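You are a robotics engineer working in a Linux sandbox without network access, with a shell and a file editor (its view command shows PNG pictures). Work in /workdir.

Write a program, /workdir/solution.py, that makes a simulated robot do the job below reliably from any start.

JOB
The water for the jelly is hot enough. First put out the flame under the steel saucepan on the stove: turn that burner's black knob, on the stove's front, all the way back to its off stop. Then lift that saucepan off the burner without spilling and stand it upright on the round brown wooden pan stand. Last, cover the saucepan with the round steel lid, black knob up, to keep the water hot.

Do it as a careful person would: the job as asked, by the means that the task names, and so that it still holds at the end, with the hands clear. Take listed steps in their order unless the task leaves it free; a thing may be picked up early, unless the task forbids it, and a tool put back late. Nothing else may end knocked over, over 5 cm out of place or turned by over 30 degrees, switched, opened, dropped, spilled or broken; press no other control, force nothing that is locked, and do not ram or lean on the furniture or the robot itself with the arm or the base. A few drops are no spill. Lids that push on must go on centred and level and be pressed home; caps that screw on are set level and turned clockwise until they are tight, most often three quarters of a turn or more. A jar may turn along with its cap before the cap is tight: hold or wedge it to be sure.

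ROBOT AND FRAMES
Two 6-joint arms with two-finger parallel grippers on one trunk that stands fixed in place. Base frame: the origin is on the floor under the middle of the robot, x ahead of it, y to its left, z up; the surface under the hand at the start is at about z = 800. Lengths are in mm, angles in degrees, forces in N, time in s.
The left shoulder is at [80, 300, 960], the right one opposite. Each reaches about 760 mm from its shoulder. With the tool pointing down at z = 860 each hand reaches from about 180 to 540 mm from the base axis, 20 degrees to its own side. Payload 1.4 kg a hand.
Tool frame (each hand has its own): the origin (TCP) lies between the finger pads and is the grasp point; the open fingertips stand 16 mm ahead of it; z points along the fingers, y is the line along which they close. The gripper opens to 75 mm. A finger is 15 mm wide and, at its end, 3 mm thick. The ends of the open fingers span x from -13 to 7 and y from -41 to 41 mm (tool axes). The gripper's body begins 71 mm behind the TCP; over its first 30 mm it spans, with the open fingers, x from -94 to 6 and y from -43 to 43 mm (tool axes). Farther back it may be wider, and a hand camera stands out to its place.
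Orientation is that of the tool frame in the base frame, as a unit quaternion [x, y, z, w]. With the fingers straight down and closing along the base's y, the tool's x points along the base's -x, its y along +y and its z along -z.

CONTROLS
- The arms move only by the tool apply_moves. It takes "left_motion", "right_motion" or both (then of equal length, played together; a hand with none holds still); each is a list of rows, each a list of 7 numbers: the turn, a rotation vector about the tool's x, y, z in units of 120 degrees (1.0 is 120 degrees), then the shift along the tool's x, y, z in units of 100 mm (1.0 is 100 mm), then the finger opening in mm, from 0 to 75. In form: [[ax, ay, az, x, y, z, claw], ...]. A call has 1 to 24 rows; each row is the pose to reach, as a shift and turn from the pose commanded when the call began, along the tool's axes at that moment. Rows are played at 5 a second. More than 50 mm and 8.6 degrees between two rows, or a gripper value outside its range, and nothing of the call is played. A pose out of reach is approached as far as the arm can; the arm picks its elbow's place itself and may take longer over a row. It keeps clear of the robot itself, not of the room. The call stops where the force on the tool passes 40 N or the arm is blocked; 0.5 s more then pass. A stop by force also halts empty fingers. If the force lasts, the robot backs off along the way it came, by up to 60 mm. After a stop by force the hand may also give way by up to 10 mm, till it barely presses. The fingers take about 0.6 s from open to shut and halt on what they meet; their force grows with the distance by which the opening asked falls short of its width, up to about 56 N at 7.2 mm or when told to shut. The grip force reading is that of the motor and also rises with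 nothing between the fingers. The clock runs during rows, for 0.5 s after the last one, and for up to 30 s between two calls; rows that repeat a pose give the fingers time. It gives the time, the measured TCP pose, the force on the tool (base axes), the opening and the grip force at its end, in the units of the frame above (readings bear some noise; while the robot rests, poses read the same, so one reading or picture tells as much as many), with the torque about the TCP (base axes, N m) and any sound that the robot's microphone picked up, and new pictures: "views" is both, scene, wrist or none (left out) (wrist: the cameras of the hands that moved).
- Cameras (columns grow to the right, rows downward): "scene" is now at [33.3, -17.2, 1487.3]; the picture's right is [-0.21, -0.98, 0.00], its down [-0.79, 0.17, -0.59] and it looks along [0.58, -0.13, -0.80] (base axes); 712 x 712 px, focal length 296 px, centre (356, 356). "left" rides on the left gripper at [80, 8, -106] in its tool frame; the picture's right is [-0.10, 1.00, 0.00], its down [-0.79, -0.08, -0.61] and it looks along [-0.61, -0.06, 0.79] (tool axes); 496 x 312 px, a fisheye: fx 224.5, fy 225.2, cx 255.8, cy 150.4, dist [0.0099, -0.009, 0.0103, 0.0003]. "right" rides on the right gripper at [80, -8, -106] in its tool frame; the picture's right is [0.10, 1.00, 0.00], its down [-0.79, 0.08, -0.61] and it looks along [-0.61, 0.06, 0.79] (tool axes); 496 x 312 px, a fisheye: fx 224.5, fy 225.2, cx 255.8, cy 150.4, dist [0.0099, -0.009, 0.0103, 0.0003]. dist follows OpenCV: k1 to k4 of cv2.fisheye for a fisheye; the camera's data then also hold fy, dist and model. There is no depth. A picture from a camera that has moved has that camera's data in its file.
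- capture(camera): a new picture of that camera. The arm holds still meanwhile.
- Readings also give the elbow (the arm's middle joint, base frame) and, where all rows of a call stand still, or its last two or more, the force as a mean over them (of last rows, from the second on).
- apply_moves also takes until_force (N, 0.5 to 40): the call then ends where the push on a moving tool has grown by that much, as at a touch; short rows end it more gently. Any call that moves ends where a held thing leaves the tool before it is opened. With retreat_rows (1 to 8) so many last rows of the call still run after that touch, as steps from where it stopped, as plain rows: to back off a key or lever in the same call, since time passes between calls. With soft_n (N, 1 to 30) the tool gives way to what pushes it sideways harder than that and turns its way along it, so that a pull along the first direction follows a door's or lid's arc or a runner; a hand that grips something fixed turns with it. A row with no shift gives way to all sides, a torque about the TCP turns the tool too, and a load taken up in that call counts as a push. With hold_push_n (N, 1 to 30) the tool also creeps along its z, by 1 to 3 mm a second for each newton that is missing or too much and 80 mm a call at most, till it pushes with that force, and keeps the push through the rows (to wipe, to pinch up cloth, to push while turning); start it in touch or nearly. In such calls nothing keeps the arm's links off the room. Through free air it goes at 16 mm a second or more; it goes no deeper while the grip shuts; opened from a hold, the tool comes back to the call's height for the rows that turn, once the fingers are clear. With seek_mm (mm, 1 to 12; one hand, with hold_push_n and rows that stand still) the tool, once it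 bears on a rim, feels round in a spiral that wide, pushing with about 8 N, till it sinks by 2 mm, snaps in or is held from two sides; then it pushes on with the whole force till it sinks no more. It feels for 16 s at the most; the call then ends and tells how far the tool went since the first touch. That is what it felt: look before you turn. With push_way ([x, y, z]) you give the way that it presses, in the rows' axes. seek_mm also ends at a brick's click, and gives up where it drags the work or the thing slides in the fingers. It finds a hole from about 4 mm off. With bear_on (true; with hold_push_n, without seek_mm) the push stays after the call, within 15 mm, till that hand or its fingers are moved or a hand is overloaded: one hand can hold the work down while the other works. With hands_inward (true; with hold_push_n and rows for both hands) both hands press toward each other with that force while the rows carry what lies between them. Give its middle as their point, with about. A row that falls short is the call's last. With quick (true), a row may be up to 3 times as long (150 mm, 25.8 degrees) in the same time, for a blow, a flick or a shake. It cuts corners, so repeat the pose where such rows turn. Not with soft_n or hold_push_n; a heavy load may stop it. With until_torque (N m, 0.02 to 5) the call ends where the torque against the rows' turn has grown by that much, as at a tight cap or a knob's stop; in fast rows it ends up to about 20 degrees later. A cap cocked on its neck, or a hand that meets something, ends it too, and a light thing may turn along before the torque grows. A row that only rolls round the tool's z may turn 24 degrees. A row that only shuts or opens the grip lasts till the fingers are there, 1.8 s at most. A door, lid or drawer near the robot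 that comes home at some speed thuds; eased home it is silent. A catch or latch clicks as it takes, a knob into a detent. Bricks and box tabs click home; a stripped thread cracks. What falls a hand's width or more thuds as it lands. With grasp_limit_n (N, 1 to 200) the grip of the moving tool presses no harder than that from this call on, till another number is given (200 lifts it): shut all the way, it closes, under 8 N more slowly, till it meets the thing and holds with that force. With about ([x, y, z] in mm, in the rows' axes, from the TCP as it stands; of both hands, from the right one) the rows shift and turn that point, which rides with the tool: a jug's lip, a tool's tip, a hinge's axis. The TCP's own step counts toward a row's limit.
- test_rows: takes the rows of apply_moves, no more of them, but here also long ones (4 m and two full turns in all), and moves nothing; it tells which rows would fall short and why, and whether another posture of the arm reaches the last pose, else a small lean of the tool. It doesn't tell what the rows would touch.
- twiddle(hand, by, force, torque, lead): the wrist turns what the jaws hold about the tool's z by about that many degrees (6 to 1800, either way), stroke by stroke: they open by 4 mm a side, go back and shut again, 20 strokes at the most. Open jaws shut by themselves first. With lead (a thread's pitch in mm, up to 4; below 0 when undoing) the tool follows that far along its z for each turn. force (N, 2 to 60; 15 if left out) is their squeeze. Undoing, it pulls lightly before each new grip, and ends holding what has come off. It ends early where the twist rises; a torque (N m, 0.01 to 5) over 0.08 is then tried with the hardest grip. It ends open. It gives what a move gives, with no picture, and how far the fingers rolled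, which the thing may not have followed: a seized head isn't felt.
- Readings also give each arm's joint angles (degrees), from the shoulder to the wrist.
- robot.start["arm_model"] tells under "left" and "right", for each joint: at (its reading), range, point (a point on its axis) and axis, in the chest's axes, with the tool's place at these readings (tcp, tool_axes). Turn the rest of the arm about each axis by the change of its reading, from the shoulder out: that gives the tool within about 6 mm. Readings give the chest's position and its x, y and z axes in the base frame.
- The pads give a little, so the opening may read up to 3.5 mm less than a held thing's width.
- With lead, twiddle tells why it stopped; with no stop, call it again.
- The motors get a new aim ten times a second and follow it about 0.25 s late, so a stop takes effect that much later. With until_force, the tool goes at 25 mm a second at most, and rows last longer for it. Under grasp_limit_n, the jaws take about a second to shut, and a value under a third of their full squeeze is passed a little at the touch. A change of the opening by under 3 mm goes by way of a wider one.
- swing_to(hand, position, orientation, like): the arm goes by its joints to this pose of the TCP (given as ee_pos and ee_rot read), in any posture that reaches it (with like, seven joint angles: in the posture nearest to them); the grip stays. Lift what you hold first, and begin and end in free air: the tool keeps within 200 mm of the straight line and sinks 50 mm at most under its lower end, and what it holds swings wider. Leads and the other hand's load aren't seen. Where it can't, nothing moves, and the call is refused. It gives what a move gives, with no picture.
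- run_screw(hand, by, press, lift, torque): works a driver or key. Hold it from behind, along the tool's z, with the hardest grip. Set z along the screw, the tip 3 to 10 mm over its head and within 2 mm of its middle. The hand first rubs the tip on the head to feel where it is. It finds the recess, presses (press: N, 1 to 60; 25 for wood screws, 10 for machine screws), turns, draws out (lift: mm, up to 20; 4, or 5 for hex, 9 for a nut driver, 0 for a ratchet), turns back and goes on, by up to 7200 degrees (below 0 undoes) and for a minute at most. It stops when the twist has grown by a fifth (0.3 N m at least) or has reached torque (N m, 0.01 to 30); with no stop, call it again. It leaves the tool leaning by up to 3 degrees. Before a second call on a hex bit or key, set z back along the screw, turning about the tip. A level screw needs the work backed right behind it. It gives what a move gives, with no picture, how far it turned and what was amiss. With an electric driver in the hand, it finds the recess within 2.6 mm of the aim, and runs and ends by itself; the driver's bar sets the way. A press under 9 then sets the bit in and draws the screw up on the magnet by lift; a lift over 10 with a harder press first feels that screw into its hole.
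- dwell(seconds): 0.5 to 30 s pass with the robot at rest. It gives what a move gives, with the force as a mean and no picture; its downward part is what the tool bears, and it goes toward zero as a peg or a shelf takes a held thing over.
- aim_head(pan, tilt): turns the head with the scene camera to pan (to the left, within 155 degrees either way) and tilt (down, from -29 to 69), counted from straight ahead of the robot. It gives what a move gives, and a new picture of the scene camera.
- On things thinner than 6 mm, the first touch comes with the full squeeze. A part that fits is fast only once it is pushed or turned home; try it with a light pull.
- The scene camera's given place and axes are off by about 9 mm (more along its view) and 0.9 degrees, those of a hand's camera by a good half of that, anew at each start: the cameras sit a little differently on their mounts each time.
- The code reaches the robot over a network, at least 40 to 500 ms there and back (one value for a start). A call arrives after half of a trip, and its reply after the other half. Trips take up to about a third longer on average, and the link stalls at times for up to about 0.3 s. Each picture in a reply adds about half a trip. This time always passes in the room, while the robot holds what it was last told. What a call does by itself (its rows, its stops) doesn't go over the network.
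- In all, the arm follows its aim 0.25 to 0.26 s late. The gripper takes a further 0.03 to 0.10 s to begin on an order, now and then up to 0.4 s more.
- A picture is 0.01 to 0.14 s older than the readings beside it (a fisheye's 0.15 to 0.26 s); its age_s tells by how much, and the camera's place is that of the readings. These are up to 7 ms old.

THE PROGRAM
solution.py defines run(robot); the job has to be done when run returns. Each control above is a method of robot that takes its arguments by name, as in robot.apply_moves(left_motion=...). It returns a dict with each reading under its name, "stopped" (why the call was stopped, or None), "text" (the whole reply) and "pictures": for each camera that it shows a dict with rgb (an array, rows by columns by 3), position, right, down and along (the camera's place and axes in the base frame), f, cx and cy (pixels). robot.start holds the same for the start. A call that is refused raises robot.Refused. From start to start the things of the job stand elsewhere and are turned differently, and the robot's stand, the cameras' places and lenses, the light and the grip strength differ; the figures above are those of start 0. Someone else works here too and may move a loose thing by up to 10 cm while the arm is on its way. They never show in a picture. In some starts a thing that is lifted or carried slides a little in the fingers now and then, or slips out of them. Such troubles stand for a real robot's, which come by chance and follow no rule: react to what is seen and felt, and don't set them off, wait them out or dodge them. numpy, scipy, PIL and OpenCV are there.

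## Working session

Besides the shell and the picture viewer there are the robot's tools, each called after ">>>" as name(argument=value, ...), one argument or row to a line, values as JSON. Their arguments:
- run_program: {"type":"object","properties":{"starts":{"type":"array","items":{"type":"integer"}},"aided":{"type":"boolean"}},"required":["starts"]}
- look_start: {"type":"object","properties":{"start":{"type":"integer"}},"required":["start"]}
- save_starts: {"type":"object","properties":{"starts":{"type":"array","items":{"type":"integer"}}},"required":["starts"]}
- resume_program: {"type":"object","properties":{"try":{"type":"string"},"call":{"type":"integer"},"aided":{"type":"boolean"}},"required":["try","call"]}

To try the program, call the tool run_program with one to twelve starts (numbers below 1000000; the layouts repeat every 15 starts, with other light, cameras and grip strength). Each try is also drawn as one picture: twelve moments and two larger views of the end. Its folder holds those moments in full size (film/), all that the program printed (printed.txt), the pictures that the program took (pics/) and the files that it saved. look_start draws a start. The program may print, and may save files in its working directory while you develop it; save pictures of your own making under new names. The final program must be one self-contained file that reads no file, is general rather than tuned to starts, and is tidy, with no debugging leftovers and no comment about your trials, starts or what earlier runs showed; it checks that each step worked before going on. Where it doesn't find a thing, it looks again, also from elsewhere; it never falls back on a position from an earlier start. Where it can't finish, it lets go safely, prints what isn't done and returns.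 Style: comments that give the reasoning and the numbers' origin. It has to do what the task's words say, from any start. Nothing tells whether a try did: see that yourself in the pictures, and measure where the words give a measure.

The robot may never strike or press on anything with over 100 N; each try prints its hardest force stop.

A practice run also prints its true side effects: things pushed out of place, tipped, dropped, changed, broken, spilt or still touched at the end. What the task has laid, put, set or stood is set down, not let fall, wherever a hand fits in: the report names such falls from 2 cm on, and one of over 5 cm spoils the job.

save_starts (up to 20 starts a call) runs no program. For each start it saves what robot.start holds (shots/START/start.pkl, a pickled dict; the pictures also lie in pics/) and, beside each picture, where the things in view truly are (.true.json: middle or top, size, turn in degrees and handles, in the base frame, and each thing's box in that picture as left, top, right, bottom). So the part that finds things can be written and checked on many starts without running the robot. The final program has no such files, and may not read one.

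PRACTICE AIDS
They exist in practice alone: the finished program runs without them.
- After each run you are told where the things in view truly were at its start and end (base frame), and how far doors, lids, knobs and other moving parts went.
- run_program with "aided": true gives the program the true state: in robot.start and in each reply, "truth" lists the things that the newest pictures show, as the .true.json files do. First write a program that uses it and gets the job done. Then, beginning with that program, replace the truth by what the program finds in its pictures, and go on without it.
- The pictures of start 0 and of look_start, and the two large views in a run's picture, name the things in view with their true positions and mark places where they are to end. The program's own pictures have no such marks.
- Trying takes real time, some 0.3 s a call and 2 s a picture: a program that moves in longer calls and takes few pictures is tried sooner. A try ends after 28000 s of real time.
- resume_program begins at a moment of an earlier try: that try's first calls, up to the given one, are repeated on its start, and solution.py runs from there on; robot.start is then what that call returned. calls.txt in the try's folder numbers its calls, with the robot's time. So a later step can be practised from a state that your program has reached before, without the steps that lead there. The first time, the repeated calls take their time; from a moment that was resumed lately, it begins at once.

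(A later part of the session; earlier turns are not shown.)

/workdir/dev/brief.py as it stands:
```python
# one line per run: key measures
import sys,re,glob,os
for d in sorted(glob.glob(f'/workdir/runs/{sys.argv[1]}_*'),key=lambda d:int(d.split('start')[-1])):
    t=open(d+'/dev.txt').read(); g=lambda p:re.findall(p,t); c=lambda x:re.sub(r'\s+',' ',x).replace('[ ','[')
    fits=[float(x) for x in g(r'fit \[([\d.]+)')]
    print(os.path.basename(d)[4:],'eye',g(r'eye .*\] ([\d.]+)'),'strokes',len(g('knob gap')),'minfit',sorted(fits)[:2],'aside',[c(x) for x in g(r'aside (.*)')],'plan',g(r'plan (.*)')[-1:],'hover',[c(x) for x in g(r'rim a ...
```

>>> run_program(
  starts=[25,28,29,30,31,32,33,34],
  aided=true,
)

```text
start 25: the program ran to its end; ended at 151 s after 115 calls; force stops 0; side effects: none; picture: runs/020_start25/film.png
truly, at the start (base frame, mm): left burner knob middle [579.0, 3.0, 856.0], turned to 90.0 degrees (shut 0.0, open 140.0); steel saucepan middle [697.0, 6.0, 970.0], turned 175.0 degrees; wooden pan stand middle [349.0, 198.0, 807.0], turned -13.0 degrees; saucepan lid middle [470.0, -107.0, 816.0], turned 134.0 degrees; blue measuring spoon middle [444.0, -276.0, 808.0], turned 7.0 degrees; right burner knob middle [579.0, -352.0, 856.0], turned to 0.0 degrees (shut 0.0, open 140.0); round cake mould middle [645.0, 315.0, 829.0], turned -90.0 degrees; banana slice middle [596.0, 518.0, 818.0], turned -41.0 degrees; banana slice middle [596.0, 519.0, 809.0], turned -35.0 degrees; banana slice middle [592.0, 563.0, 818.0], turned -84.0 degrees; banana slice middle [593.0, 561.0, 809.0], turned -76.0 degrees; banana slice middle [627.0, 543.0, 816.0], turned -34.0 degrees; banana slice middle [623.0, 545.0, 808.0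], turned -27.0 degrees; mango cube middle [658.0, 540.0, 826.0], turned 87.0 degrees; drip tray middle [757.0, -351.0, 884.0], turned -90.0 degrees; burner head middle [757.0, -351.0, 884.0], turned -90.0 degrees
truly, at the end (base frame, mm): left burner knob middle [579.0, 3.0, 856.0], turned to 0.0 degrees (shut 0.0, open 140.0); steel saucepan middle [343.0, 127.0, 871.0], turned -89.0 degrees; wooden pan stand middle [349.0, 198.0, 806.0], turned -13.0 degrees; saucepan lid middle [345.0, 196.0, 907.0], turned 170.0 degrees; tea towel middle [448.0, -688.0, 803.0], its own corners [[281.0, -574.0, 801.0], [283.0, -579.0, 803.0], [290.0, -578.0, 804.0], [294.0, -578.0, 806.0]], 26% lying open; blue measuring spoon middle [444.0, -276.0, 808.0], turned 7.0 degrees; banana slice middle [596.0, 518.0, 818.0], turned -41.0 degrees; banana slice middle [592.0, 563.0, 818.0], turned -84.0 degrees; right burner knob middle [579.0, -352.0, 856.0], turned to 0.0 degrees (shut 0.0, open 140.0); banana slice middle [602.0, 597.0, 818.0], turned 30.0 degrees; banana slice middle [627.0, 543.0, 816.0], turned -34.0 degrees; spoilt banana slice middle [634.0, 490.0, 809.0], turned 96.0 degrees; mango cube middle [654.0, 513.0, 825.0], turned -153.0 degrees; mango cube middle [658.0, 540.0, 826.0], turned 87.0 degrees; kiwi slice middle [643.0, 592.0, 813.0], turned 170.0 degrees; steel plate of cut fruit middle [655.0, 555.0, 809.0], turned -90.0 degrees
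truly, parts that move: left burner knob turns from 0 (shut) to 140 (open) degrees: 90 at the start, -0 to 90 on the way, 0 at the end; right burner knob turns from 0 (shut) to 140 (open) degrees: 0 at the start, 0 to 0 on the way, 0 at the end
Done: the flame is out, and the pan stands covered on its stand.

start 28: the program ran to its end; ended at 183 s after 113 calls; force stops 0; side effects: none; picture: runs/020_start28/film.png
truly, at the start (base frame, mm): left burner knob middle [629.0, -247.0, 856.0], turned to 90.0 degrees (shut 0.0, open 140.0); steel saucepan middle [747.0, -244.0, 970.0], turned 175.0 degrees; wooden pan stand middle [444.0, 198.0, 807.0], turned -106.0 degrees; saucepan lid middle [401.0, -92.0, 816.0], turned 141.0 degrees; blue measuring spoon middle [494.0, -329.0, 808.0], turned 7.0 degrees; banana slice middle [642.0, 313.0, 818.0], turned -84.0 degrees; banana slice middle [643.0, 311.0, 809.0], turned -76.0 degrees; banana slice middle [646.0, 268.0, 818.0], turned -41.0 degrees; banana slice middle [646.0, 269.0, 809.0], turned -35.0 degrees; banana slice middle [652.0, 347.0, 818.0], turned 30.0 degrees; banana slice middle [652.0, 347.0, 809.0], turned 21.0 degrees; banana slice middle [677.0, 293.0, 816.0], turned -34.0 degrees; spoilt banana slice middle [684.0, 240.0, 809.0], turned 96.0 degrees; kiwi slice middle [693.0, 342.0, 813.0], turned 170.0 degrees; mango cube middle [704.0, 263.0, 825.0], turned -153.0 degrees; mango cube middle [708.0, 290.0, 826.0], turned 87.0 degrees
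truly, at the end (base frame, mm): left burner knob middle [629.0, -247.0, 856.0], turned to 0.0 degrees (shut 0.0, open 140.0); steel saucepan middle [435.0, 128.0, 871.0], turned -95.0 degrees; wooden pan stand middle [444.0, 198.0, 806.0], turned -106.0 degrees; saucepan lid middle [444.0, 202.0, 909.0], turned 163.0 degrees; blue measuring spoon middle [494.0, -329.0, 808.0], turned 7.0 degrees; right burner knob middle [629.0, -602.0, 856.0], turned to 0.0 degrees (shut 0.0, open 140.0); green grape middle [632.0, 543.0, 812.0], turned -24.0 degrees; black grape middle [637.0, 520.0, 812.0], turned -111.0 degrees; green grape middle [649.0, 498.0, 812.0], turned 82.0 degrees; orange segment middle [654.0, 562.0, 811.0], turned 95.0 degrees; orange segment middle [665.0, 513.0, 812.0], turned 141.0 degrees; black grape middle [666.0, 482.0, 812.0], turned 69.0 degrees; banana slice middle [652.0, 347.0, 818.0], turned 30.0 degrees
truly, parts that move: left burner knob turns from 0 (shut) to 140 (open) degrees: 90 at the start, -0 to 90.2 on the way, 0 at the end; right burner knob turns from 0 (shut) to 140 (open) degrees: 0 at the start, 0 to 0 on the way, 0 at the end; right crockery cupboard door turns from 0 (shut) to 108 (open) degrees: 0 at the start, 0 to 0 on the way, 0 at the end
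Done: the flame is out, and the pan stands covered on its stand.

start 29: the program ran to its end; ended at 161 s after 115 calls; force stops 0; side effects: none; picture: runs/020_start29/film.png
truly, at the start (base frame, mm): left burner knob middle [579.0, 3.0, 856.0], turned to 90.0 degrees (shut 0.0, open 140.0); steel saucepan middle [697.0, 6.0, 970.0], turned 175.0 degrees; wooden pan stand middle [441.0, 97.0, 807.0], turned -147.0 degrees; saucepan lid middle [400.0, -281.0, 816.0], turned -90.0 degrees; blue measuring spoon middle [444.0, -413.0, 808.0], turned 7.0 degrees; right burner knob middle [579.0, -352.0, 856.0], turned to 0.0 degrees (shut 0.0, open 140.0); round cake mould middle [645.0, 315.0, 829.0], turned -90.0 degrees; banana slice middle [596.0, 518.0, 818.0], turned -41.0 degrees; banana slice middle [596.0, 519.0, 809.0], turned -35.0 degrees; banana slice middle [592.0, 563.0, 818.0], turned -84.0 degrees; banana slice middle [593.0, 561.0, 809.0], turned -76.0 degrees; banana slice middle [627.0, 543.0, 816.0], turned -34.0 degrees; mango cube middle [658.0, 540.0, 826.0], turned 87.0 degrees; drip tray middle [757.0, -351.0, 884.0], turned -90.0 degrees; burner head middle [757.0, -351.0, 884.0], turned -90.0 degrees; pan support middle [757.0, -351.0, 901.0], turned -90.0 degrees
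truly, at the end (base frame, mm): left burner knob middle [579.0, 3.0, 856.0], turned to 0.0 degrees (shut 0.0, open 140.0); steel saucepan middle [417.0, 35.0, 871.0], turned -104.0 degrees; wooden pan stand middle [441.0, 97.0, 806.0], turned -147.0 degrees; saucepan lid middle [434.0, 105.0, 907.0], turned -46.0 degrees; blue measuring spoon middle [444.0, -413.0, 808.0], turned 7.0 degrees; tea towel middle [448.0, -688.0, 803.0], its own corners [[281.0, -574.0, 801.0], [283.0, -579.0, 803.0], [290.0, -578.0, 804.0], [294.0, -578.0, 806.0]], 26% lying open; right burner knob middle [579.0, -352.0, 856.0], turned to 0.0 degrees (shut 0.0, open 140.0); banana slice middle [596.0, 518.0, 818.0], turned -41.0 degrees; banana slice middle [592.0, 563.0, 818.0], turned -84.0 degrees; banana slice middle [602.0, 597.0, 818.0], turned 30.0 degrees; banana slice middle [627.0, 543.0, 816.0], turned -34.0 degrees; spoilt banana slice middle [634.0, 490.0, 809.0], turned 96.0 degrees; mango cube middle [654.0, 513.0, 825.0], turned -153.0 degrees; kiwi slice middle [643.0, 592.0, 813.0], turned 170.0 degrees; mango cube middle [658.0, 540.0, 826.0], turned 87.0 degrees; steel plate of cut fruit middle [655.0, 555.0, 809.0], turned -90.0 degrees
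truly, parts that move: left burner knob turns from 0 (shut) to 140 (open) degrees: 90 at the start, -0 to 90.1 on the way, 0 at the end; right burner knob turns from 0 (shut) to 140 (open) degrees: 0 at the start, 0 to 0 on the way, 0 at the end
Done: the flame is out, and the pan stands covered on its stand.

start 30: the program ran to its end; ended at 213 s after 135 calls; force stops 0; side effects: none; picture: runs/020_start30/film.png
truly, at the start (base frame, mm): left burner knob middle [579.0, -97.0, 856.0], turned to 90.0 degrees (shut 0.0, open 140.0); steel saucepan middle [697.0, -94.0, 970.0], turned 175.0 degrees; wooden pan stand middle [392.0, 156.0, 807.0], turned 94.0 degrees; saucepan lid middle [444.0, -174.0, 816.0], turned -114.0 degrees; blue measuring spoon middle [444.0, -364.0, 808.0], turned 7.0 degrees; right burner knob middle [579.0, -452.0, 856.0], turned to 0.0 degrees (shut 0.0, open 140.0); banana slice middle [596.0, 418.0, 818.0], turned -41.0 degrees; banana slice middle [592.0, 463.0, 818.0], turned -84.0 degrees; banana slice middle [593.0, 461.0, 809.0], turned -76.0 degrees; spoilt banana slice middle [634.0, 390.0, 809.0], turned 96.0 degrees; round cake mould middle [645.0, 215.0, 829.0], turned -90.0 degrees; banana slice middle [627.0, 443.0, 816.0], turned -34.0 degrees; banana slice middle [623.0, 445.0, 808.0], turned -27.0 degrees; mango cube middle [654.0, 413.0, 825.0], turned -153.0 degrees; banana slice middle [602.0, 497.0, 818.0], turned 30.0 degrees; mango cube middle [658.0, 440.0, 826.0], turned 87.0 degrees
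truly, at the end (base frame, mm): left burner knob middle [579.0, -97.0, 856.0], turned to 0.1 degrees (shut 0.0, open 140.0); steel saucepan middle [373.0, 86.0, 871.0], turned -93.0 degrees; wooden pan stand middle [392.0, 156.0, 806.0], turned 94.0 degrees; saucepan lid middle [382.0, 157.0, 907.0], turned -78.0 degrees; blue measuring spoon middle [444.0, -364.0, 808.0], turned 7.0 degrees; right burner knob middle [579.0, -452.0, 856.0], turned to 0.0 degrees (shut 0.0, open 140.0); tea towel middle [448.0, -788.0, 803.0], its own corners [[281.0, -674.0, 801.0], [283.0, -679.0, 803.0], [290.0, -678.0, 804.0], [294.0, -678.0, 806.0]], 26% lying open; banana slice middle [592.0, 463.0, 818.0], turned -84.0 degrees; banana slice middle [602.0, 497.0, 818.0], turned 30.0 degrees; banana slice middle [593.0, 461.0, 809.0], turned -76.0 degrees; banana slice middle [596.0, 418.0, 818.0], turned -41.0 degrees; banana slice middle [596.0, 419.0, 809.0], turned -35.0 degrees; black grape middle [587.0, 670.0, 812.0], turned -111.0 degrees; green grape middle [599.0, 648.0, 812.0], turned 82.0 degrees; green grape middle [582.0, 693.0, 812.0], turned -24.0 degrees; banana slice middle [627.0, 443.0, 816.0], turned -34.0 degrees
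truly, parts that move: left burner knob turns from 0 (shut) to 140 (open) degrees: 90 at the start, -0 to 90.1 on the way, 0.1 at the end; right burner knob turns from 0 (shut) to 140 (open) degrees: 0 at the start, 0 to 0 on the way, 0 at the end
Mishap: the right hand does not see the lid
Done: the flame is out, and the pan stands covered on its stand.

start 31: the program ran to its end; ended at 148 s after 102 calls; force stops 0; side effects: none; picture: runs/020_start31/film.png
truly, at the start (base frame, mm): left burner knob middle [579.0, 3.0, 856.0], turned to 90.0 degrees (shut 0.0, open 140.0); steel saucepan middle [697.0, 6.0, 970.0], turned 175.0 degrees; wooden pan stand middle [348.0, -16.0, 807.0], turned -95.0 degrees; saucepan lid middle [430.0, -186.0, 816.0], turned -91.0 degrees; blue measuring spoon middle [444.0, -322.0, 808.0], turned 7.0 degrees; right burner knob middle [579.0, -352.0, 856.0], turned to 0.0 degrees (shut 0.0, open 140.0); round cake mould middle [645.0, 315.0, 829.0], turned -90.0 degrees; banana slice middle [596.0, 518.0, 818.0], turned -41.0 degrees; banana slice middle [596.0, 519.0, 809.0], turned -35.0 degrees; banana slice middle [592.0, 563.0, 818.0], turned -84.0 degrees; banana slice middle [593.0, 561.0, 809.0], turned -76.0 degrees; banana slice middle [627.0, 543.0, 816.0], turned -34.0 degrees; drip tray middle [757.0, -351.0, 884.0], turned -90.0 degrees; burner head middle [757.0, -351.0, 884.0], turned -90.0 degrees; pan support middle [757.0, -351.0, 901.0], turned -90.0 degrees; banana slice middle [602.0, 597.0, 818.0], turned 30.0 degrees
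truly, at the end (base frame, mm): left burner knob middle [579.0, 3.0, 856.0], turned to 0.0 degrees (shut 0.0, open 140.0); steel saucepan middle [316.0, -73.0, 871.0], turned -121.0 degrees; wooden pan stand middle [348.0, -16.0, 806.0], turned -95.0 degrees; saucepan lid middle [430.0, -186.0, 816.0], turned -91.0 degrees; tea towel middle [448.0, -688.0, 803.0], its own corners [[281.0, -574.0, 801.0], [283.0, -579.0, 803.0], [290.0, -578.0, 804.0], [294.0, -578.0, 806.0]], 26% lying open; blue measuring spoon middle [444.0, -322.0, 808.0], turned 7.0 degrees; banana slice middle [596.0, 518.0, 818.0], turned -41.0 degrees; banana slice middle [592.0, 563.0, 818.0], turned -84.0 degrees; banana slice middle [596.0, 519.0, 809.0], turned -35.0 degrees; banana slice middle [593.0, 561.0, 809.0], turned -76.0 degrees; right burner knob middle [579.0, -352.0, 856.0], turned to 0.0 degrees (shut 0.0, open 140.0); banana slice middle [602.0, 597.0, 818.0], turned 30.0 degrees; banana slice middle [627.0, 543.0, 816.0], turned -34.0 degrees; spoilt banana slice middle [634.0, 490.0, 809.0], turned 96.0 degrees; mango cube middle [654.0, 513.0, 825.0], turned -153.0 degrees; kiwi slice middle [643.0, 592.0, 813.0], turned 170.0 degrees
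truly, parts that move: left burner knob turns from 0 (shut) to 140 (open) degrees: 90 at the start, -0 to 90.1 on the way, 0 at the end; right burner knob turns from 0 (shut) to 140 (open) degrees: 0 at the start, 0 to 0 on the way, 0 at the end
Mishap: the right arm cannot reach its goal
While withdrawing, the right arm cannot reach its goal
Mishap: it found no way there; nothing moved
Mishap: it found no way there; nothing moved
Mishap: it found no way there; nothing moved
Mishap: it found no way there; nothing moved
Mishap: it found no way there; nothing moved
Not done: standing the pan on its stand; covering the pan

start 32: the program ran to its end; ended at 161 s after 114 calls; force stops 0; side effects: none; picture: runs/020_start32/film.png
truly, at the start (base frame, mm): left burner knob middle [629.0, -147.0, 856.0], turned to 90.0 degrees (shut 0.0, open 140.0); steel saucepan middle [747.0, -144.0, 970.0], turned 175.0 degrees; wooden pan stand middle [405.0, 237.0, 807.0], turned 59.0 degrees; saucepan lid middle [400.0, -111.0, 816.0], turned 131.0 degrees; blue measuring spoon middle [494.0, -285.0, 808.0], turned 7.0 degrees; banana slice middle [646.0, 368.0, 818.0], turned -41.0 degrees; banana slice middle [642.0, 413.0, 818.0], turned -84.0 degrees; banana slice middle [643.0, 411.0, 809.0], turned -76.0 degrees; spoilt banana slice middle [684.0, 340.0, 809.0], turned 96.0 degrees; banana slice middle [652.0, 447.0, 818.0], turned 30.0 degrees; banana slice middle [677.0, 393.0, 816.0], turned -34.0 degrees; right burner knob middle [629.0, -502.0, 856.0], turned to 0.0 degrees (shut 0.0, open 140.0); mango cube middle [704.0, 363.0, 825.0], turned -153.0 degrees; mango cube middle [704.0, 361.0, 812.0], turned -151.0 degrees; mango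 cube middle [708.0, 390.0, 826.0], turned 87.0 degrees; mango cube middle [709.0, 390.0, 811.0], turned 85.0 degrees
truly, at the end (base frame, mm): left burner knob middle [629.0, -147.0, 856.0], turned to 0.0 degrees (shut 0.0, open 140.0); steel saucepan middle [395.0, 171.0, 871.0], turned -90.0 degrees; wooden pan stand middle [405.0, 237.0, 806.0], turned 59.0 degrees; saucepan lid middle [398.0, 237.0, 907.0], turned 171.0 degrees; blue measuring spoon middle [494.0, -285.0, 808.0], turned 7.0 degrees; right burner knob middle [629.0, -502.0, 856.0], turned to 0.0 degrees (shut 0.0, open 140.0); banana slice middle [642.0, 413.0, 818.0], turned -84.0 degrees; black grape middle [637.0, 620.0, 812.0], turned -111.0 degrees; banana slice middle [652.0, 447.0, 818.0], turned 30.0 degrees; green grape middle [632.0, 643.0, 812.0], turned -24.0 degrees; banana slice middle [643.0, 411.0, 809.0], turned -76.0 degrees; banana slice middle [652.0, 447.0, 809.0], turned 21.0 degrees; green grape middle [649.0, 598.0, 812.0], turned 82.0 degrees; tea towel middle [498.0, -838.0, 803.0], its own corners [[331.0, -724.0, 801.0], [333.0, -729.0, 803.0], [340.0, -728.0, 804.0], [344.0, -728.0, 806.0]], 26% lying open; banana slice middle [646.0, 368.0, 818.0], turned -41.0 degrees; banana slice middle [646.0, 369.0, 809.0], turned -35.0 degrees
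truly, parts that move: left burner knob turns from 0 (shut) to 140 (open) degrees: 90 at the start, -0 to 90 on the way, 0 at the end; right burner knob turns from 0 (shut) to 140 (open) degrees: 0 at the start, 0 to 0 on the way, 0 at the end; right crockery cupboard door turns from 0 (shut) to 108 (open) degrees: 0 at the start, 0 to 0 on the way, 0 at the end
Done: the flame is out, and the pan stands covered on its stand.

start 33: the program ran to its end; ended at 177 s after 138 calls; force stops 0; side effects: none; picture: runs/020_start33/film.png
truly, at the start (base frame, mm): left burner knob middle [579.0, 53.0, 856.0], turned to 90.0 degrees (shut 0.0, open 140.0); steel saucepan middle [697.0, 56.0, 970.0], turned 175.0 degrees; wooden pan stand middle [418.0, 345.0, 807.0], turned -20.0 degrees; saucepan lid middle [464.0, 108.0, 816.0], turned 175.0 degrees; blue measuring spoon middle [444.0, -144.0, 808.0], turned 7.0 degrees; right burner knob middle [579.0, -302.0, 856.0], turned to 0.0 degrees (shut 0.0, open 140.0); round cake mould middle [645.0, 365.0, 829.0], turned -90.0 degrees; banana slice middle [596.0, 568.0, 818.0], turned -41.0 degrees; banana slice middle [596.0, 569.0, 809.0], turned -35.0 degrees; tea towel middle [448.0, -638.0, 803.0], its own corners [[281.0, -524.0, 801.0], [283.0, -529.0, 803.0], [290.0, -528.0, 804.0], [294.0, -528.0, 806.0]], 26% lying open; spoilt banana slice middle [634.0, 540.0, 809.0], turned 96.0 degrees; drip tray middle [757.0, -301.0, 884.0], turned -90.0 degrees; burner head middle [757.0, -301.0, 884.0], turned -90.0 degrees; pan support middle [757.0, -301.0, 901.0], turned -90.0 degrees; mango cube middle [654.0, 563.0, 825.0], turned -153.0 degrees; mango cube middle [654.0, 561.0,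 812.0], turned -151.0 degrees
truly, at the end (base frame, mm): left burner knob middle [579.0, 53.0, 856.0], turned to 0.0 degrees (shut 0.0, open 140.0); steel saucepan middle [418.0, 280.0, 871.0], turned -89.0 degrees; wooden pan stand middle [418.0, 345.0, 806.0], turned -20.0 degrees; saucepan lid middle [420.0, 349.0, 907.0], turned -151.0 degrees; tea towel middle [448.0, -638.0, 803.0], its own corners [[281.0, -524.0, 801.0], [283.0, -529.0, 803.0], [290.0, -528.0, 804.0], [294.0, -528.0, 806.0]], 26% lying open; banana slice middle [596.0, 568.0, 818.0], turned -41.0 degrees; banana slice middle [596.0, 569.0, 809.0], turned -35.0 degrees; banana slice middle [592.0, 613.0, 818.0], turned -84.0 degrees; banana slice middle [593.0, 611.0, 809.0], turned -76.0 degrees; right burner knob middle [579.0, -302.0, 856.0], turned to 0.0 degrees (shut 0.0, open 140.0); banana slice middle [602.0, 647.0, 818.0], turned 30.0 degrees; banana slice middle [602.0, 647.0, 809.0], turned 21.0 degrees; banana slice middle [627.0, 593.0, 816.0], turned -34.0 degrees; spoilt banana slice middle [634.0, 540.0, 809.0], turned 96.0 degrees; mango cube middle [654.0, 563.0, 825.0], turned -153.0 degrees; mango cube middle [654.0, 561.0, 812.0], turned -151.0 degrees
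truly, parts that move: left burner knob turns from 0 (shut) to 140 (open) degrees: 90 at the start, -0 to 90.2 on the way, 0 at the end; right burner knob turns from 0 (shut) to 140 (open) degrees: 0 at the start, 0 to 0 on the way, 0 at the end; right crockery cupboard door turns from 0 (shut) to 108 (open) degrees: 0 at the start, 0 to 0 on the way, 0 at the end
Done: the flame is out, and the pan stands covered on its stand.

start 34: the program ran to its end; ended at 195 s after 133 calls; force stops 0; side effects: none; picture: runs/020_start34/film.png
truly, at the start (base frame, mm): left burner knob middle [579.0, 3.0, 856.0], turned to 90.0 degrees (shut 0.0, open 140.0); steel saucepan middle [697.0, 6.0, 970.0], turned 175.0 degrees; wooden pan stand middle [406.0, -8.0, 807.0], turned -64.0 degrees; saucepan lid middle [400.0, -284.0, 816.0], turned -90.0 degrees; blue measuring spoon middle [444.0, -417.0, 808.0], turned 7.0 degrees; right burner knob middle [579.0, -352.0, 856.0], turned to 0.0 degrees (shut 0.0, open 140.0); round cake mould middle [645.0, 315.0, 829.0], turned -90.0 degrees; banana slice middle [596.0, 518.0, 818.0], turned -41.0 degrees; banana slice middle [596.0, 519.0, 809.0], turned -35.0 degrees; spoilt banana slice middle [634.0, 490.0, 809.0], turned 96.0 degrees; banana slice middle [592.0, 563.0, 818.0], turned -84.0 degrees; banana slice middle [593.0, 561.0, 809.0], turned -76.0 degrees; mango cube middle [654.0, 513.0, 825.0], turned -153.0 degrees; banana slice middle [627.0, 543.0, 816.0], turned -34.0 degrees; banana slice middle [623.0, 545.0, 808.0], turned -27.0 degrees; mango cube middle [658.0, 540.0, 826.0], turned 87.0 degrees
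truly, at the end (base frame, mm): left burner knob middle [579.0, 3.0, 856.0], turned to 0.0 degrees (shut 0.0, open 140.0); steel saucepan middle [376.0, -66.0, 871.0], turned -123.0 degrees; wooden pan stand middle [406.0, -8.0, 806.0], turned -64.0 degrees; saucepan lid middle [415.0, -7.0, 907.0], turned -53.0 degrees; blue measuring spoon middle [444.0, -417.0, 808.0], turned 7.0 degrees; tea towel middle [448.0, -688.0, 803.0], its own corners [[281.0, -574.0, 801.0], [283.0, -579.0, 803.0], [290.0, -578.0, 804.0], [294.0, -578.0, 806.0]], 26% lying open; banana slice middle [596.0, 518.0, 818.0], turned -41.0 degrees; banana slice middle [592.0, 563.0, 818.0], turned -84.0 degrees; right burner knob middle [579.0, -352.0, 856.0], turned to 0.0 degrees (shut 0.0, open 140.0); banana slice middle [593.0, 561.0, 809.0], turned -76.0 degrees; banana slice middle [602.0, 597.0, 818.0], turned 30.0 degrees; banana slice middle [627.0, 543.0, 816.0], turned -34.0 degrees; spoilt banana slice middle [634.0, 490.0, 809.0], turned 96.0 degrees; mango cube middle [654.0, 513.0, 825.0], turned -153.0 degrees; mango cube middle [658.0, 540.0, 826.0], turned 87.0 degrees; kiwi slice middle [643.0, 592.0, 813.0], turned 170.0 degrees
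truly, parts that move: left burner knob turns from 0 (shut) to 140 (open) degrees: 90 at the start, -0 to 90 on the way, 0 at the end; right burner knob turns from 0 (shut) to 140 (open) degrees: 0 at the start, 0 to 0 on the way, 0 at the end
Done: the flame is out, and the pan stands covered on its stand.
```

```bash
cd /workdir/dev; python3 brief.py 020; grep -h "knob last" ../runs/020*/dev.txt | tr -s ' ' | paste - - - - 
```

```text
start25 eye ['1.0', '0.82'] strokes 2 minfit [0.67, 0.73] aside [] plan ['16 right [(50, 25), (50, 61)]'] hover ['[-3. 1.2 45. ]'] end ['[-3.8 -1.4 80. ]'] laid ['[0.2 1.5 2.2] 0.554043'] lid ['[4.5 1.9 26. ]'] [] []
start28 eye ['0.95', '0.81'] strokes 2 minfit [0.72, 0.74] aside [] plan ['6 right [(40, 31), (40, 52)]'] hover ['[18.8 -9.8 45. ]'] end ['[-0.7 -1.4 80. ]'] laid ['[-0.5 0.1 4.7] 2.53768'] lid ['[6.5 7.9 26. ]'] [] []
start29 eye ['0.91', '0.95'] strokes 2 minfit [0.72, 0.74] aside [] plan ['16 right [(50, 2), (50, 46)]'] hover ['[-5.4 7.2 45. ]'] end ['[-3.7 7.3 80. ]'] laid ['[1.2 1.6 2.7] 0.471878'] lid ['[3.5 3.6 26. ]'] [] []
start30 eye ['0.96', '0.79'] strokes 2 minfit [0.28, 0.31] aside [] plan ['1 right [(45, 20), (45, 56)]'] hover ['[-10.8 -6.9 45. ]'] end ['[-8.9 -1.4 80. ]'] laid ['[-0. 2.7 2.7] 1.506269'] lid ['[6.4 3.2 26. ]'] ['the right hand does not see the lid'] []
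start31 eye ['0.9', '0.79'] strokes 2 minfit [0.64, 0.79] aside [] plan ['18 right [(55, 37), (55, 45)]'] hover ['[-12.6 -3.2 45. ]'] end [] laid [] lid [] ['the right arm cannot reach its goal', 'it found no way there; nothing moved', 'it found no way there; nothing moved', 'it found no way there; nothing moved', 'it found no way there; nothing moved', 'it found no way there; nothing moved'] []
start32 eye ['0.95', '0.81'] strokes 2 minfit [0.65, 0.76] aside [] plan ['16 left [(50, -50), (50, -9)]'] hover ['[-42.1 13. 45. ]'] end ['[-4.7 5.2 80. ]'] laid ['[1.7 -0.6 1.9] 0.59289'] lid ['[4.1 -0.1 26. ]'] [] []
start33 eye ['0.86', '0.85'] strokes 2 minfit [0.7, 0.71] aside ['[413.3 0. 828. ]'] plan ['20 left [(55, -41), (55, 6)]'] hover ['[-12.6 -6.4 45. ]'] end ['[2.4 5. 80. ]'] laid ['[3.6 0.3 2.3] 0.758968'] lid ['[5.4 3. 26. ]'] [] []
start34 eye ['0.91', '0.84'] strokes 3 minfit [0.79, 0.81] aside [] plan ['20 right [(55, 4), (55, 41)]'] hover ['[5.9 2.5 45. ]', '[-8.9 0.5 45. ]'] end ['[9.2 -0.5 80. ]'] laid ['[1.5 2.3 2.2] 0.712221'] lid ['[4.6 0.5 26. ]'] [] []
 knob last 28 38.2	 knob last 27 32.0	 knob last 28 38.4	 knob last 27 31.6
 knob last 29 38.5	 knob last 28 32.0	 knob last 28 38.3	 knob last 27 31.7
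 knob last 28 38.0	 knob last 27 31.3	 knob last 28 38.1	 knob last 27 31.9
 knob last 29 38.4	 knob last 28 31.7	 knob last 27 38.2	 knob last 23 31.9
 knob last 24 32.5			
```

```bash
cd /workdir/dev; wc -l *.py | tail -60; cat core.py
```

```text
    22 e5.py
    31 e6.py
    20 e7.py
    36 e8.py
   525 job.py
   372 job_v1.py
   484 job_v2.py
   146 lib.py
    22 m.py
    16 mont.py
    43 rec.py
   160 see.py
   113 see_old.py
  1167 sol_016.py
    12 t1.py
    27 t10.py
    15 t11.py
    33 t12.py
    49 t13.py
    34 t14.py
    40 t15.py
    11 t16.py
    14 t17.py
    25 t18.py
    24 t19.py
    10 t2.py
    34 t20.py
    14 t21.py
    25 t22.py
    13 t23.py
    21 t24.py
     5 t25.py
    23 t26.py
     9 t27.py
     7 t28.py
    15 t29.py
    16 t3.py
    12 t30.py
    19 t31.py
    25 t32.py
     5 t33.py
    20 t34.py
    20 t35.py
    22 t36.py
    11 t37.py
    16 t38.py
    18 t39.py
    12 t4.py
    19 t40.py
     9 t41.py
    11 t42.py
    21 t5.py
    21 t6.py
    22 t7.py
    11 t8.py
    26 t9.py
   225 things.py
   197 things_v1.py
   215 things_v2.py
  5702 total
import re
from collections import namedtuple
from contextlib import suppress

import cv2
import numpy as np
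from scipy.ndimage import map_coordinates
from scipy.optimize import least_squares
from scipy.spatial.transform import Rotation

X, Y, Z = UPRIGHT = np.eye(3)
COUNTER = 800
# A swing may sink by 50 mm; from this height it still clears the pan's handle on the stand.
SWING_HEIGHT = COUNTER + 205


class Failed(Exception):
    """A step cannot be finished. The text says why; `back_to` names an earlier step that has to be done again."""

    def __init__(self, text, back_to=None):
        super().__init__(text)
        self.back_to = back_to


class OutOfReach(Failed):
    """The arm has gone as far as it can, which is well short of its goal."""


# ---------------------------------------------------------------- geometry

def unit(v):
    return np.asarray(v, float) / np.linalg.norm(v, axis=-1, keepdims=True)


def turn(vector):
    """The rotation matrix of a rotation vector in degrees."""
    return cv2.Rodrigues(np.radians(np.asarray(vector, float)))[0]


def turn_vector(matrix):
    return np.degrees(Rotation.from_matrix(matrix).as_rotvec())


def pointing(pitch, yaw=0.0):
    """Tool axes with the fingers `pitch` below level, `yaw` to the left, closing sideways."""
    return turn(Z * yaw) @ turn(Y * (pitch - 90)) @ np.diag([-1.0, 1.0, -1.0])


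def leaning(normal, start=Z):
    """The least turn that takes `start` to `normal`."""
    axis = np.cross(start, normal)
    return turn(axis / (np.linalg.norm(axis) + 1e-12) * angle_between(start, normal))


def angle_between(a, b):
    return float(np.degrees(np.arctan2(np.linalg.norm(np.cross(a, b)), a @ b)))


def bearing(v):
    return np.degrees(np.arctan2(v[1], v[0]))


def apart(a, b):
    """Distance seen from above."""
    return float(np.hypot(a[0] - b[0], a[1] - b[1]))


def at_height(point, z):
    return np.array([point[0], point[1], z], float)


def ease(count, ramp):
    """`count` fractions up to 1 at an even pace, gathering and losing speed over `ramp` steps."""
    step = np.arange(count) + 0.5
    pace = np.minimum(1, np.minimum(step, count - step) / ramp)
    return np.cumsum(pace) / pace.sum()


# ---------------------------------------------------------------- the robot

HEAD_POSES = (0, 50), (20, 56), (-20, 56), (0, 40)  # pan and tilt; the first shows the whole counter


class Rig:
    """The robot with its latest readings."""

    def __init__(self, robot):
        self.robot = robot
        self.readings = dict(robot.start)
        self.left, self.right = Arm(self, "left"), Arm(self, "right")
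        self.arms = self.left, self.right
        self.head = None

    def call(self, control, **arguments):
        reply = getattr(self.robot, control)(**arguments)
        self.readings.update(reply)
        return reply

    def look(self):
        return View(self.call("capture", camera="scene")["pictures"]["scene"])

    def survey(self, **finders):
        """Find these things in one picture of the head's camera, from other angles if need be."""
        for head in (self.head or HEAD_POSES[0], *HEAD_POSES):
            if head == self.head:
                view = self.look()
            else:
                view = View(self.call("aim_head", pan=head[0], tilt=head[1])["pictures"]["scene"])
                self.head = head
            found = {name: find(view) for name, find in finders.items()}
            missing = [name for name in found if found[name] is None]
            if not missing:
                return view, *found.values()
        raise Failed(f"the {missing[0]} is not to be seen")


class Arm:
    """One arm. A pose is a pair: the TCP's place and the matrix of the tool's axes."""

    JOINTS = [0, 1, 3, 4, 5, 6]  # the third of the seven listed joints is fixed

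    def __init__(self, rig, side):
        self.rig, self.side, self.sign = rig, side, 1 if side == "left" else -1
        model = rig.readings["arm_model"][side]
        chest, axes = np.array(rig.readings["chest position"]), np.array(rig.readings["chest axes"])
        self.home = np.array(model["at"])[self.JOINTS]
        self.low, self.high = np.array(model["range"])[self.JOINTS].T
        self.points = chest + np.array(model["point"])[self.JOINTS] @ axes
        self.axes = unit(np.array(model["axis"])[self.JOINTS] @ axes)
        self.home_pose = (chest + model["tcp"] @ axes,
                          Rotation.from_matrix((model["tool_axes"] @ axes).T).as_matrix())
        self.aim = self.pose  # the commanded pose, from which rows are counted
        self.opening = 75
        self.trail = []  # the commanded poses of each call since the fingers last moved
        self.parked = False
        self.eye_error = np.zeros(3)  # of the hand camera's given place, in tool axes

    @property
    def pose(self):
        readings = self.rig.readings
        return (np.array(readings[self.side + "_ee_pos"]),
                Rotation.from_quat(readings[self.side + "_ee_rot"]).as_matrix())

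    @property
    def joints(self):
        return np.array(self.rig.readings[self.side + "_joint angles"])[self.JOINTS]

    @property
    def gap(self):
        return self.rig.readings[self.side + "_finger_gap"]

    def forward(self, joints):
        """The pose at these joint angles, and a point on and the direction of each joint's axis."""
        shift, rotation, points, axes = np.zeros(3), np.eye(3), [], []
        for point, axis, angle in zip(self.points, self.axes, joints - self.home):
            points.append(rotation @ point + shift)
            axes.append(rotation @ axis)
            rotation = rotation @ turn(axis * angle)
            shift = points[-1] - rotation @ point
        place, tool = self.home_pose
        return (rotation @ place + shift, rotation @ tool), np.array(points), np.array(axes)

    def solve(self, pose, joints=None):
        """Joint angles for a pose by damped least squares, or None if it is out of reach."""
        joints = self.home if joints is None else joints
        for _ in range(40):
            (place, tool), points, axes = self.forward(joints)
            # A radian counts like 200 mm, about the length of the hand.
            error = np.r_[pose[0] - place, 200 * np.radians(turn_vector(pose[1] @ tool.T))]
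            if np.linalg.norm(error) < 0.2:
                return joints
            jacobian = np.c_[np.cross(axes, place - points), 200 * axes]
            step = np.degrees(np.linalg.solve(jacobian @ jacobian.T + 100 * np.eye(6), jacobian @ error))
            joints = np.clip(joints + step * min(1, 25 / abs(step).max()), self.low, self.high)
        return None

    def room(self, *poses):
        """The degrees that the tightest joint has left at these poses; below 0 if one is out of reach."""
        least, joints = np.inf, None
        for pose in poses:
            joints = self.solve(pose, joints)
            if joints is None:
                return -1.0
            least = min(least, (joints - self.low).min(), (self.high - joints).min())
        return least

    def play(self, aims, step=25, **options):
        """Command these poses in turn, in rows of at most `step` mm. A stop raises Failed."""
        self.parked = False
        poses = [self.aim]
        for place, tool in aims:
            start, start_tool = poses[-1]
            spin = turn_vector(tool @ start_tool.T)
            # The robot allows 50 mm and 8.6 degrees a row.
            count = int(max(np.linalg.norm(place - start) / step, np.linalg.norm(spin) / min(8.5, step / 4))) + 1
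            poses += [(start + (place - start) * k / count, turn(spin * k / count) @ start_tool)
                      for k in range(1, count + 1)]
        for first in range(0, len(poses) - 1, 24):
            origin, axes = self.aim
            batch = poses[first:first + 25]
            rows = [np.r_[turn_vector(axes.T @ tool) / 120, (place - origin) @ axes / 100, self.opening].tolist()
                    for place, tool in batch[1:]]
            reply = self.rig.call("apply_moves", **{self.side + "_motion": rows}, **options)
            # A stop ends the call early, and so does a row that the arm cannot reach.
            end = re.search(r"(?:stopped in|as far as the arm can:) row (\d+)", reply["text"])
            self.trail.append(batch[:int(end[1]) + 1] if end else batch)
            self.arrive(reply, self.trail[-1][-1])
            if end and np.linalg.norm(self.pose[0] - batch[-1][0]) > 25:
                raise OutOfReach(f"the {self.side} arm cannot reach its goal")
        return reply

    def arrive(self, reply, aim):
        self.aim = self.pose if reply["stopped"] else aim
        if reply["stopped"]:
            raise Failed(f"the {self.side} arm {reply['stopped']}")

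    def move(self, *poses, within=np.inf, step=25):
        """Go straight through these poses, allowing for how the soft joints trail their command now.

        Friction changes that lag on the way, so what is left beyond `within` mm is worked off.
        """
        for _ in range(3):
            place, tool = self.pose
            self.play([(self.aim[0] + p - place, r @ tool.T @ self.aim[1]) for p, r in poses], step)
            poses = poses[-1:]
            if np.linalg.norm(self.pose[0] - poses[0][0]) < within:
                break

    def swing(self, pose):
        """A long way through free air: up, across by the joints, and down to the pose."""
        (place, tool), height = self.pose, max(pose[0][2], SWING_HEIGHT)
        if place[2] < SWING_HEIGHT - 15:
            with suppress(OutOfReach):
                self.move((at_height(place, SWING_HEIGHT), tool))
        above = at_height(pose[0], height), pose[1]
        self.parked = False
        self.arrive(self.rig.call("swing_to", hand=self.side, position=above[0].tolist(),
                                  orientation=Rotation.from_matrix(above[1]).as_quat().tolist()), above)
        if height > pose[0][2]:
            self.play([pose])

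    def grip(self, opening, force=200):
        self.opening, self.trail = opening, []
        self.play([self.aim] * 3, grasp_limit_n=force)
        return self.gap

    def back_off(self, distance):
        """Draw the fingers back the way they point."""
        place, tool = self.pose
        self.move((place - distance * tool[:, 2], tool))

    def park(self):
        """Out to its own side, where it hides nothing from the head."""
        self.swing((np.array([270, 510 * self.sign, SWING_HEIGHT]), pointing(65, 45 * self.sign)))
        self.parked = True

    def put_back(self):
        """Return what the fingers hold, call by call along the way it came."""
        if self.opening == 0 and self.gap > 8:
            for batch in self.trail[::-1]:
                self.play(batch[-2::-1] or batch, step=49.9)

    def withdraw(self):
        """Leave off after a mishap. Each part is tried, even if the one before it is stopped."""
        for part in self.put_back, lambda: self.grip(70), lambda: self.back_off(90), self.park:
            try:
                part()
            except (Failed, self.rig.robot.Refused) as trouble:
                print("While withdrawing,", trouble)

    def look(self):
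        """A picture from the hand. It comes with a still row, as the arm settles on after a move."""
        reply = self.play([self.aim], views="wrist")
        return View(reply["pictures"][self.side], self.pose[1] @ self.eye_error)
```

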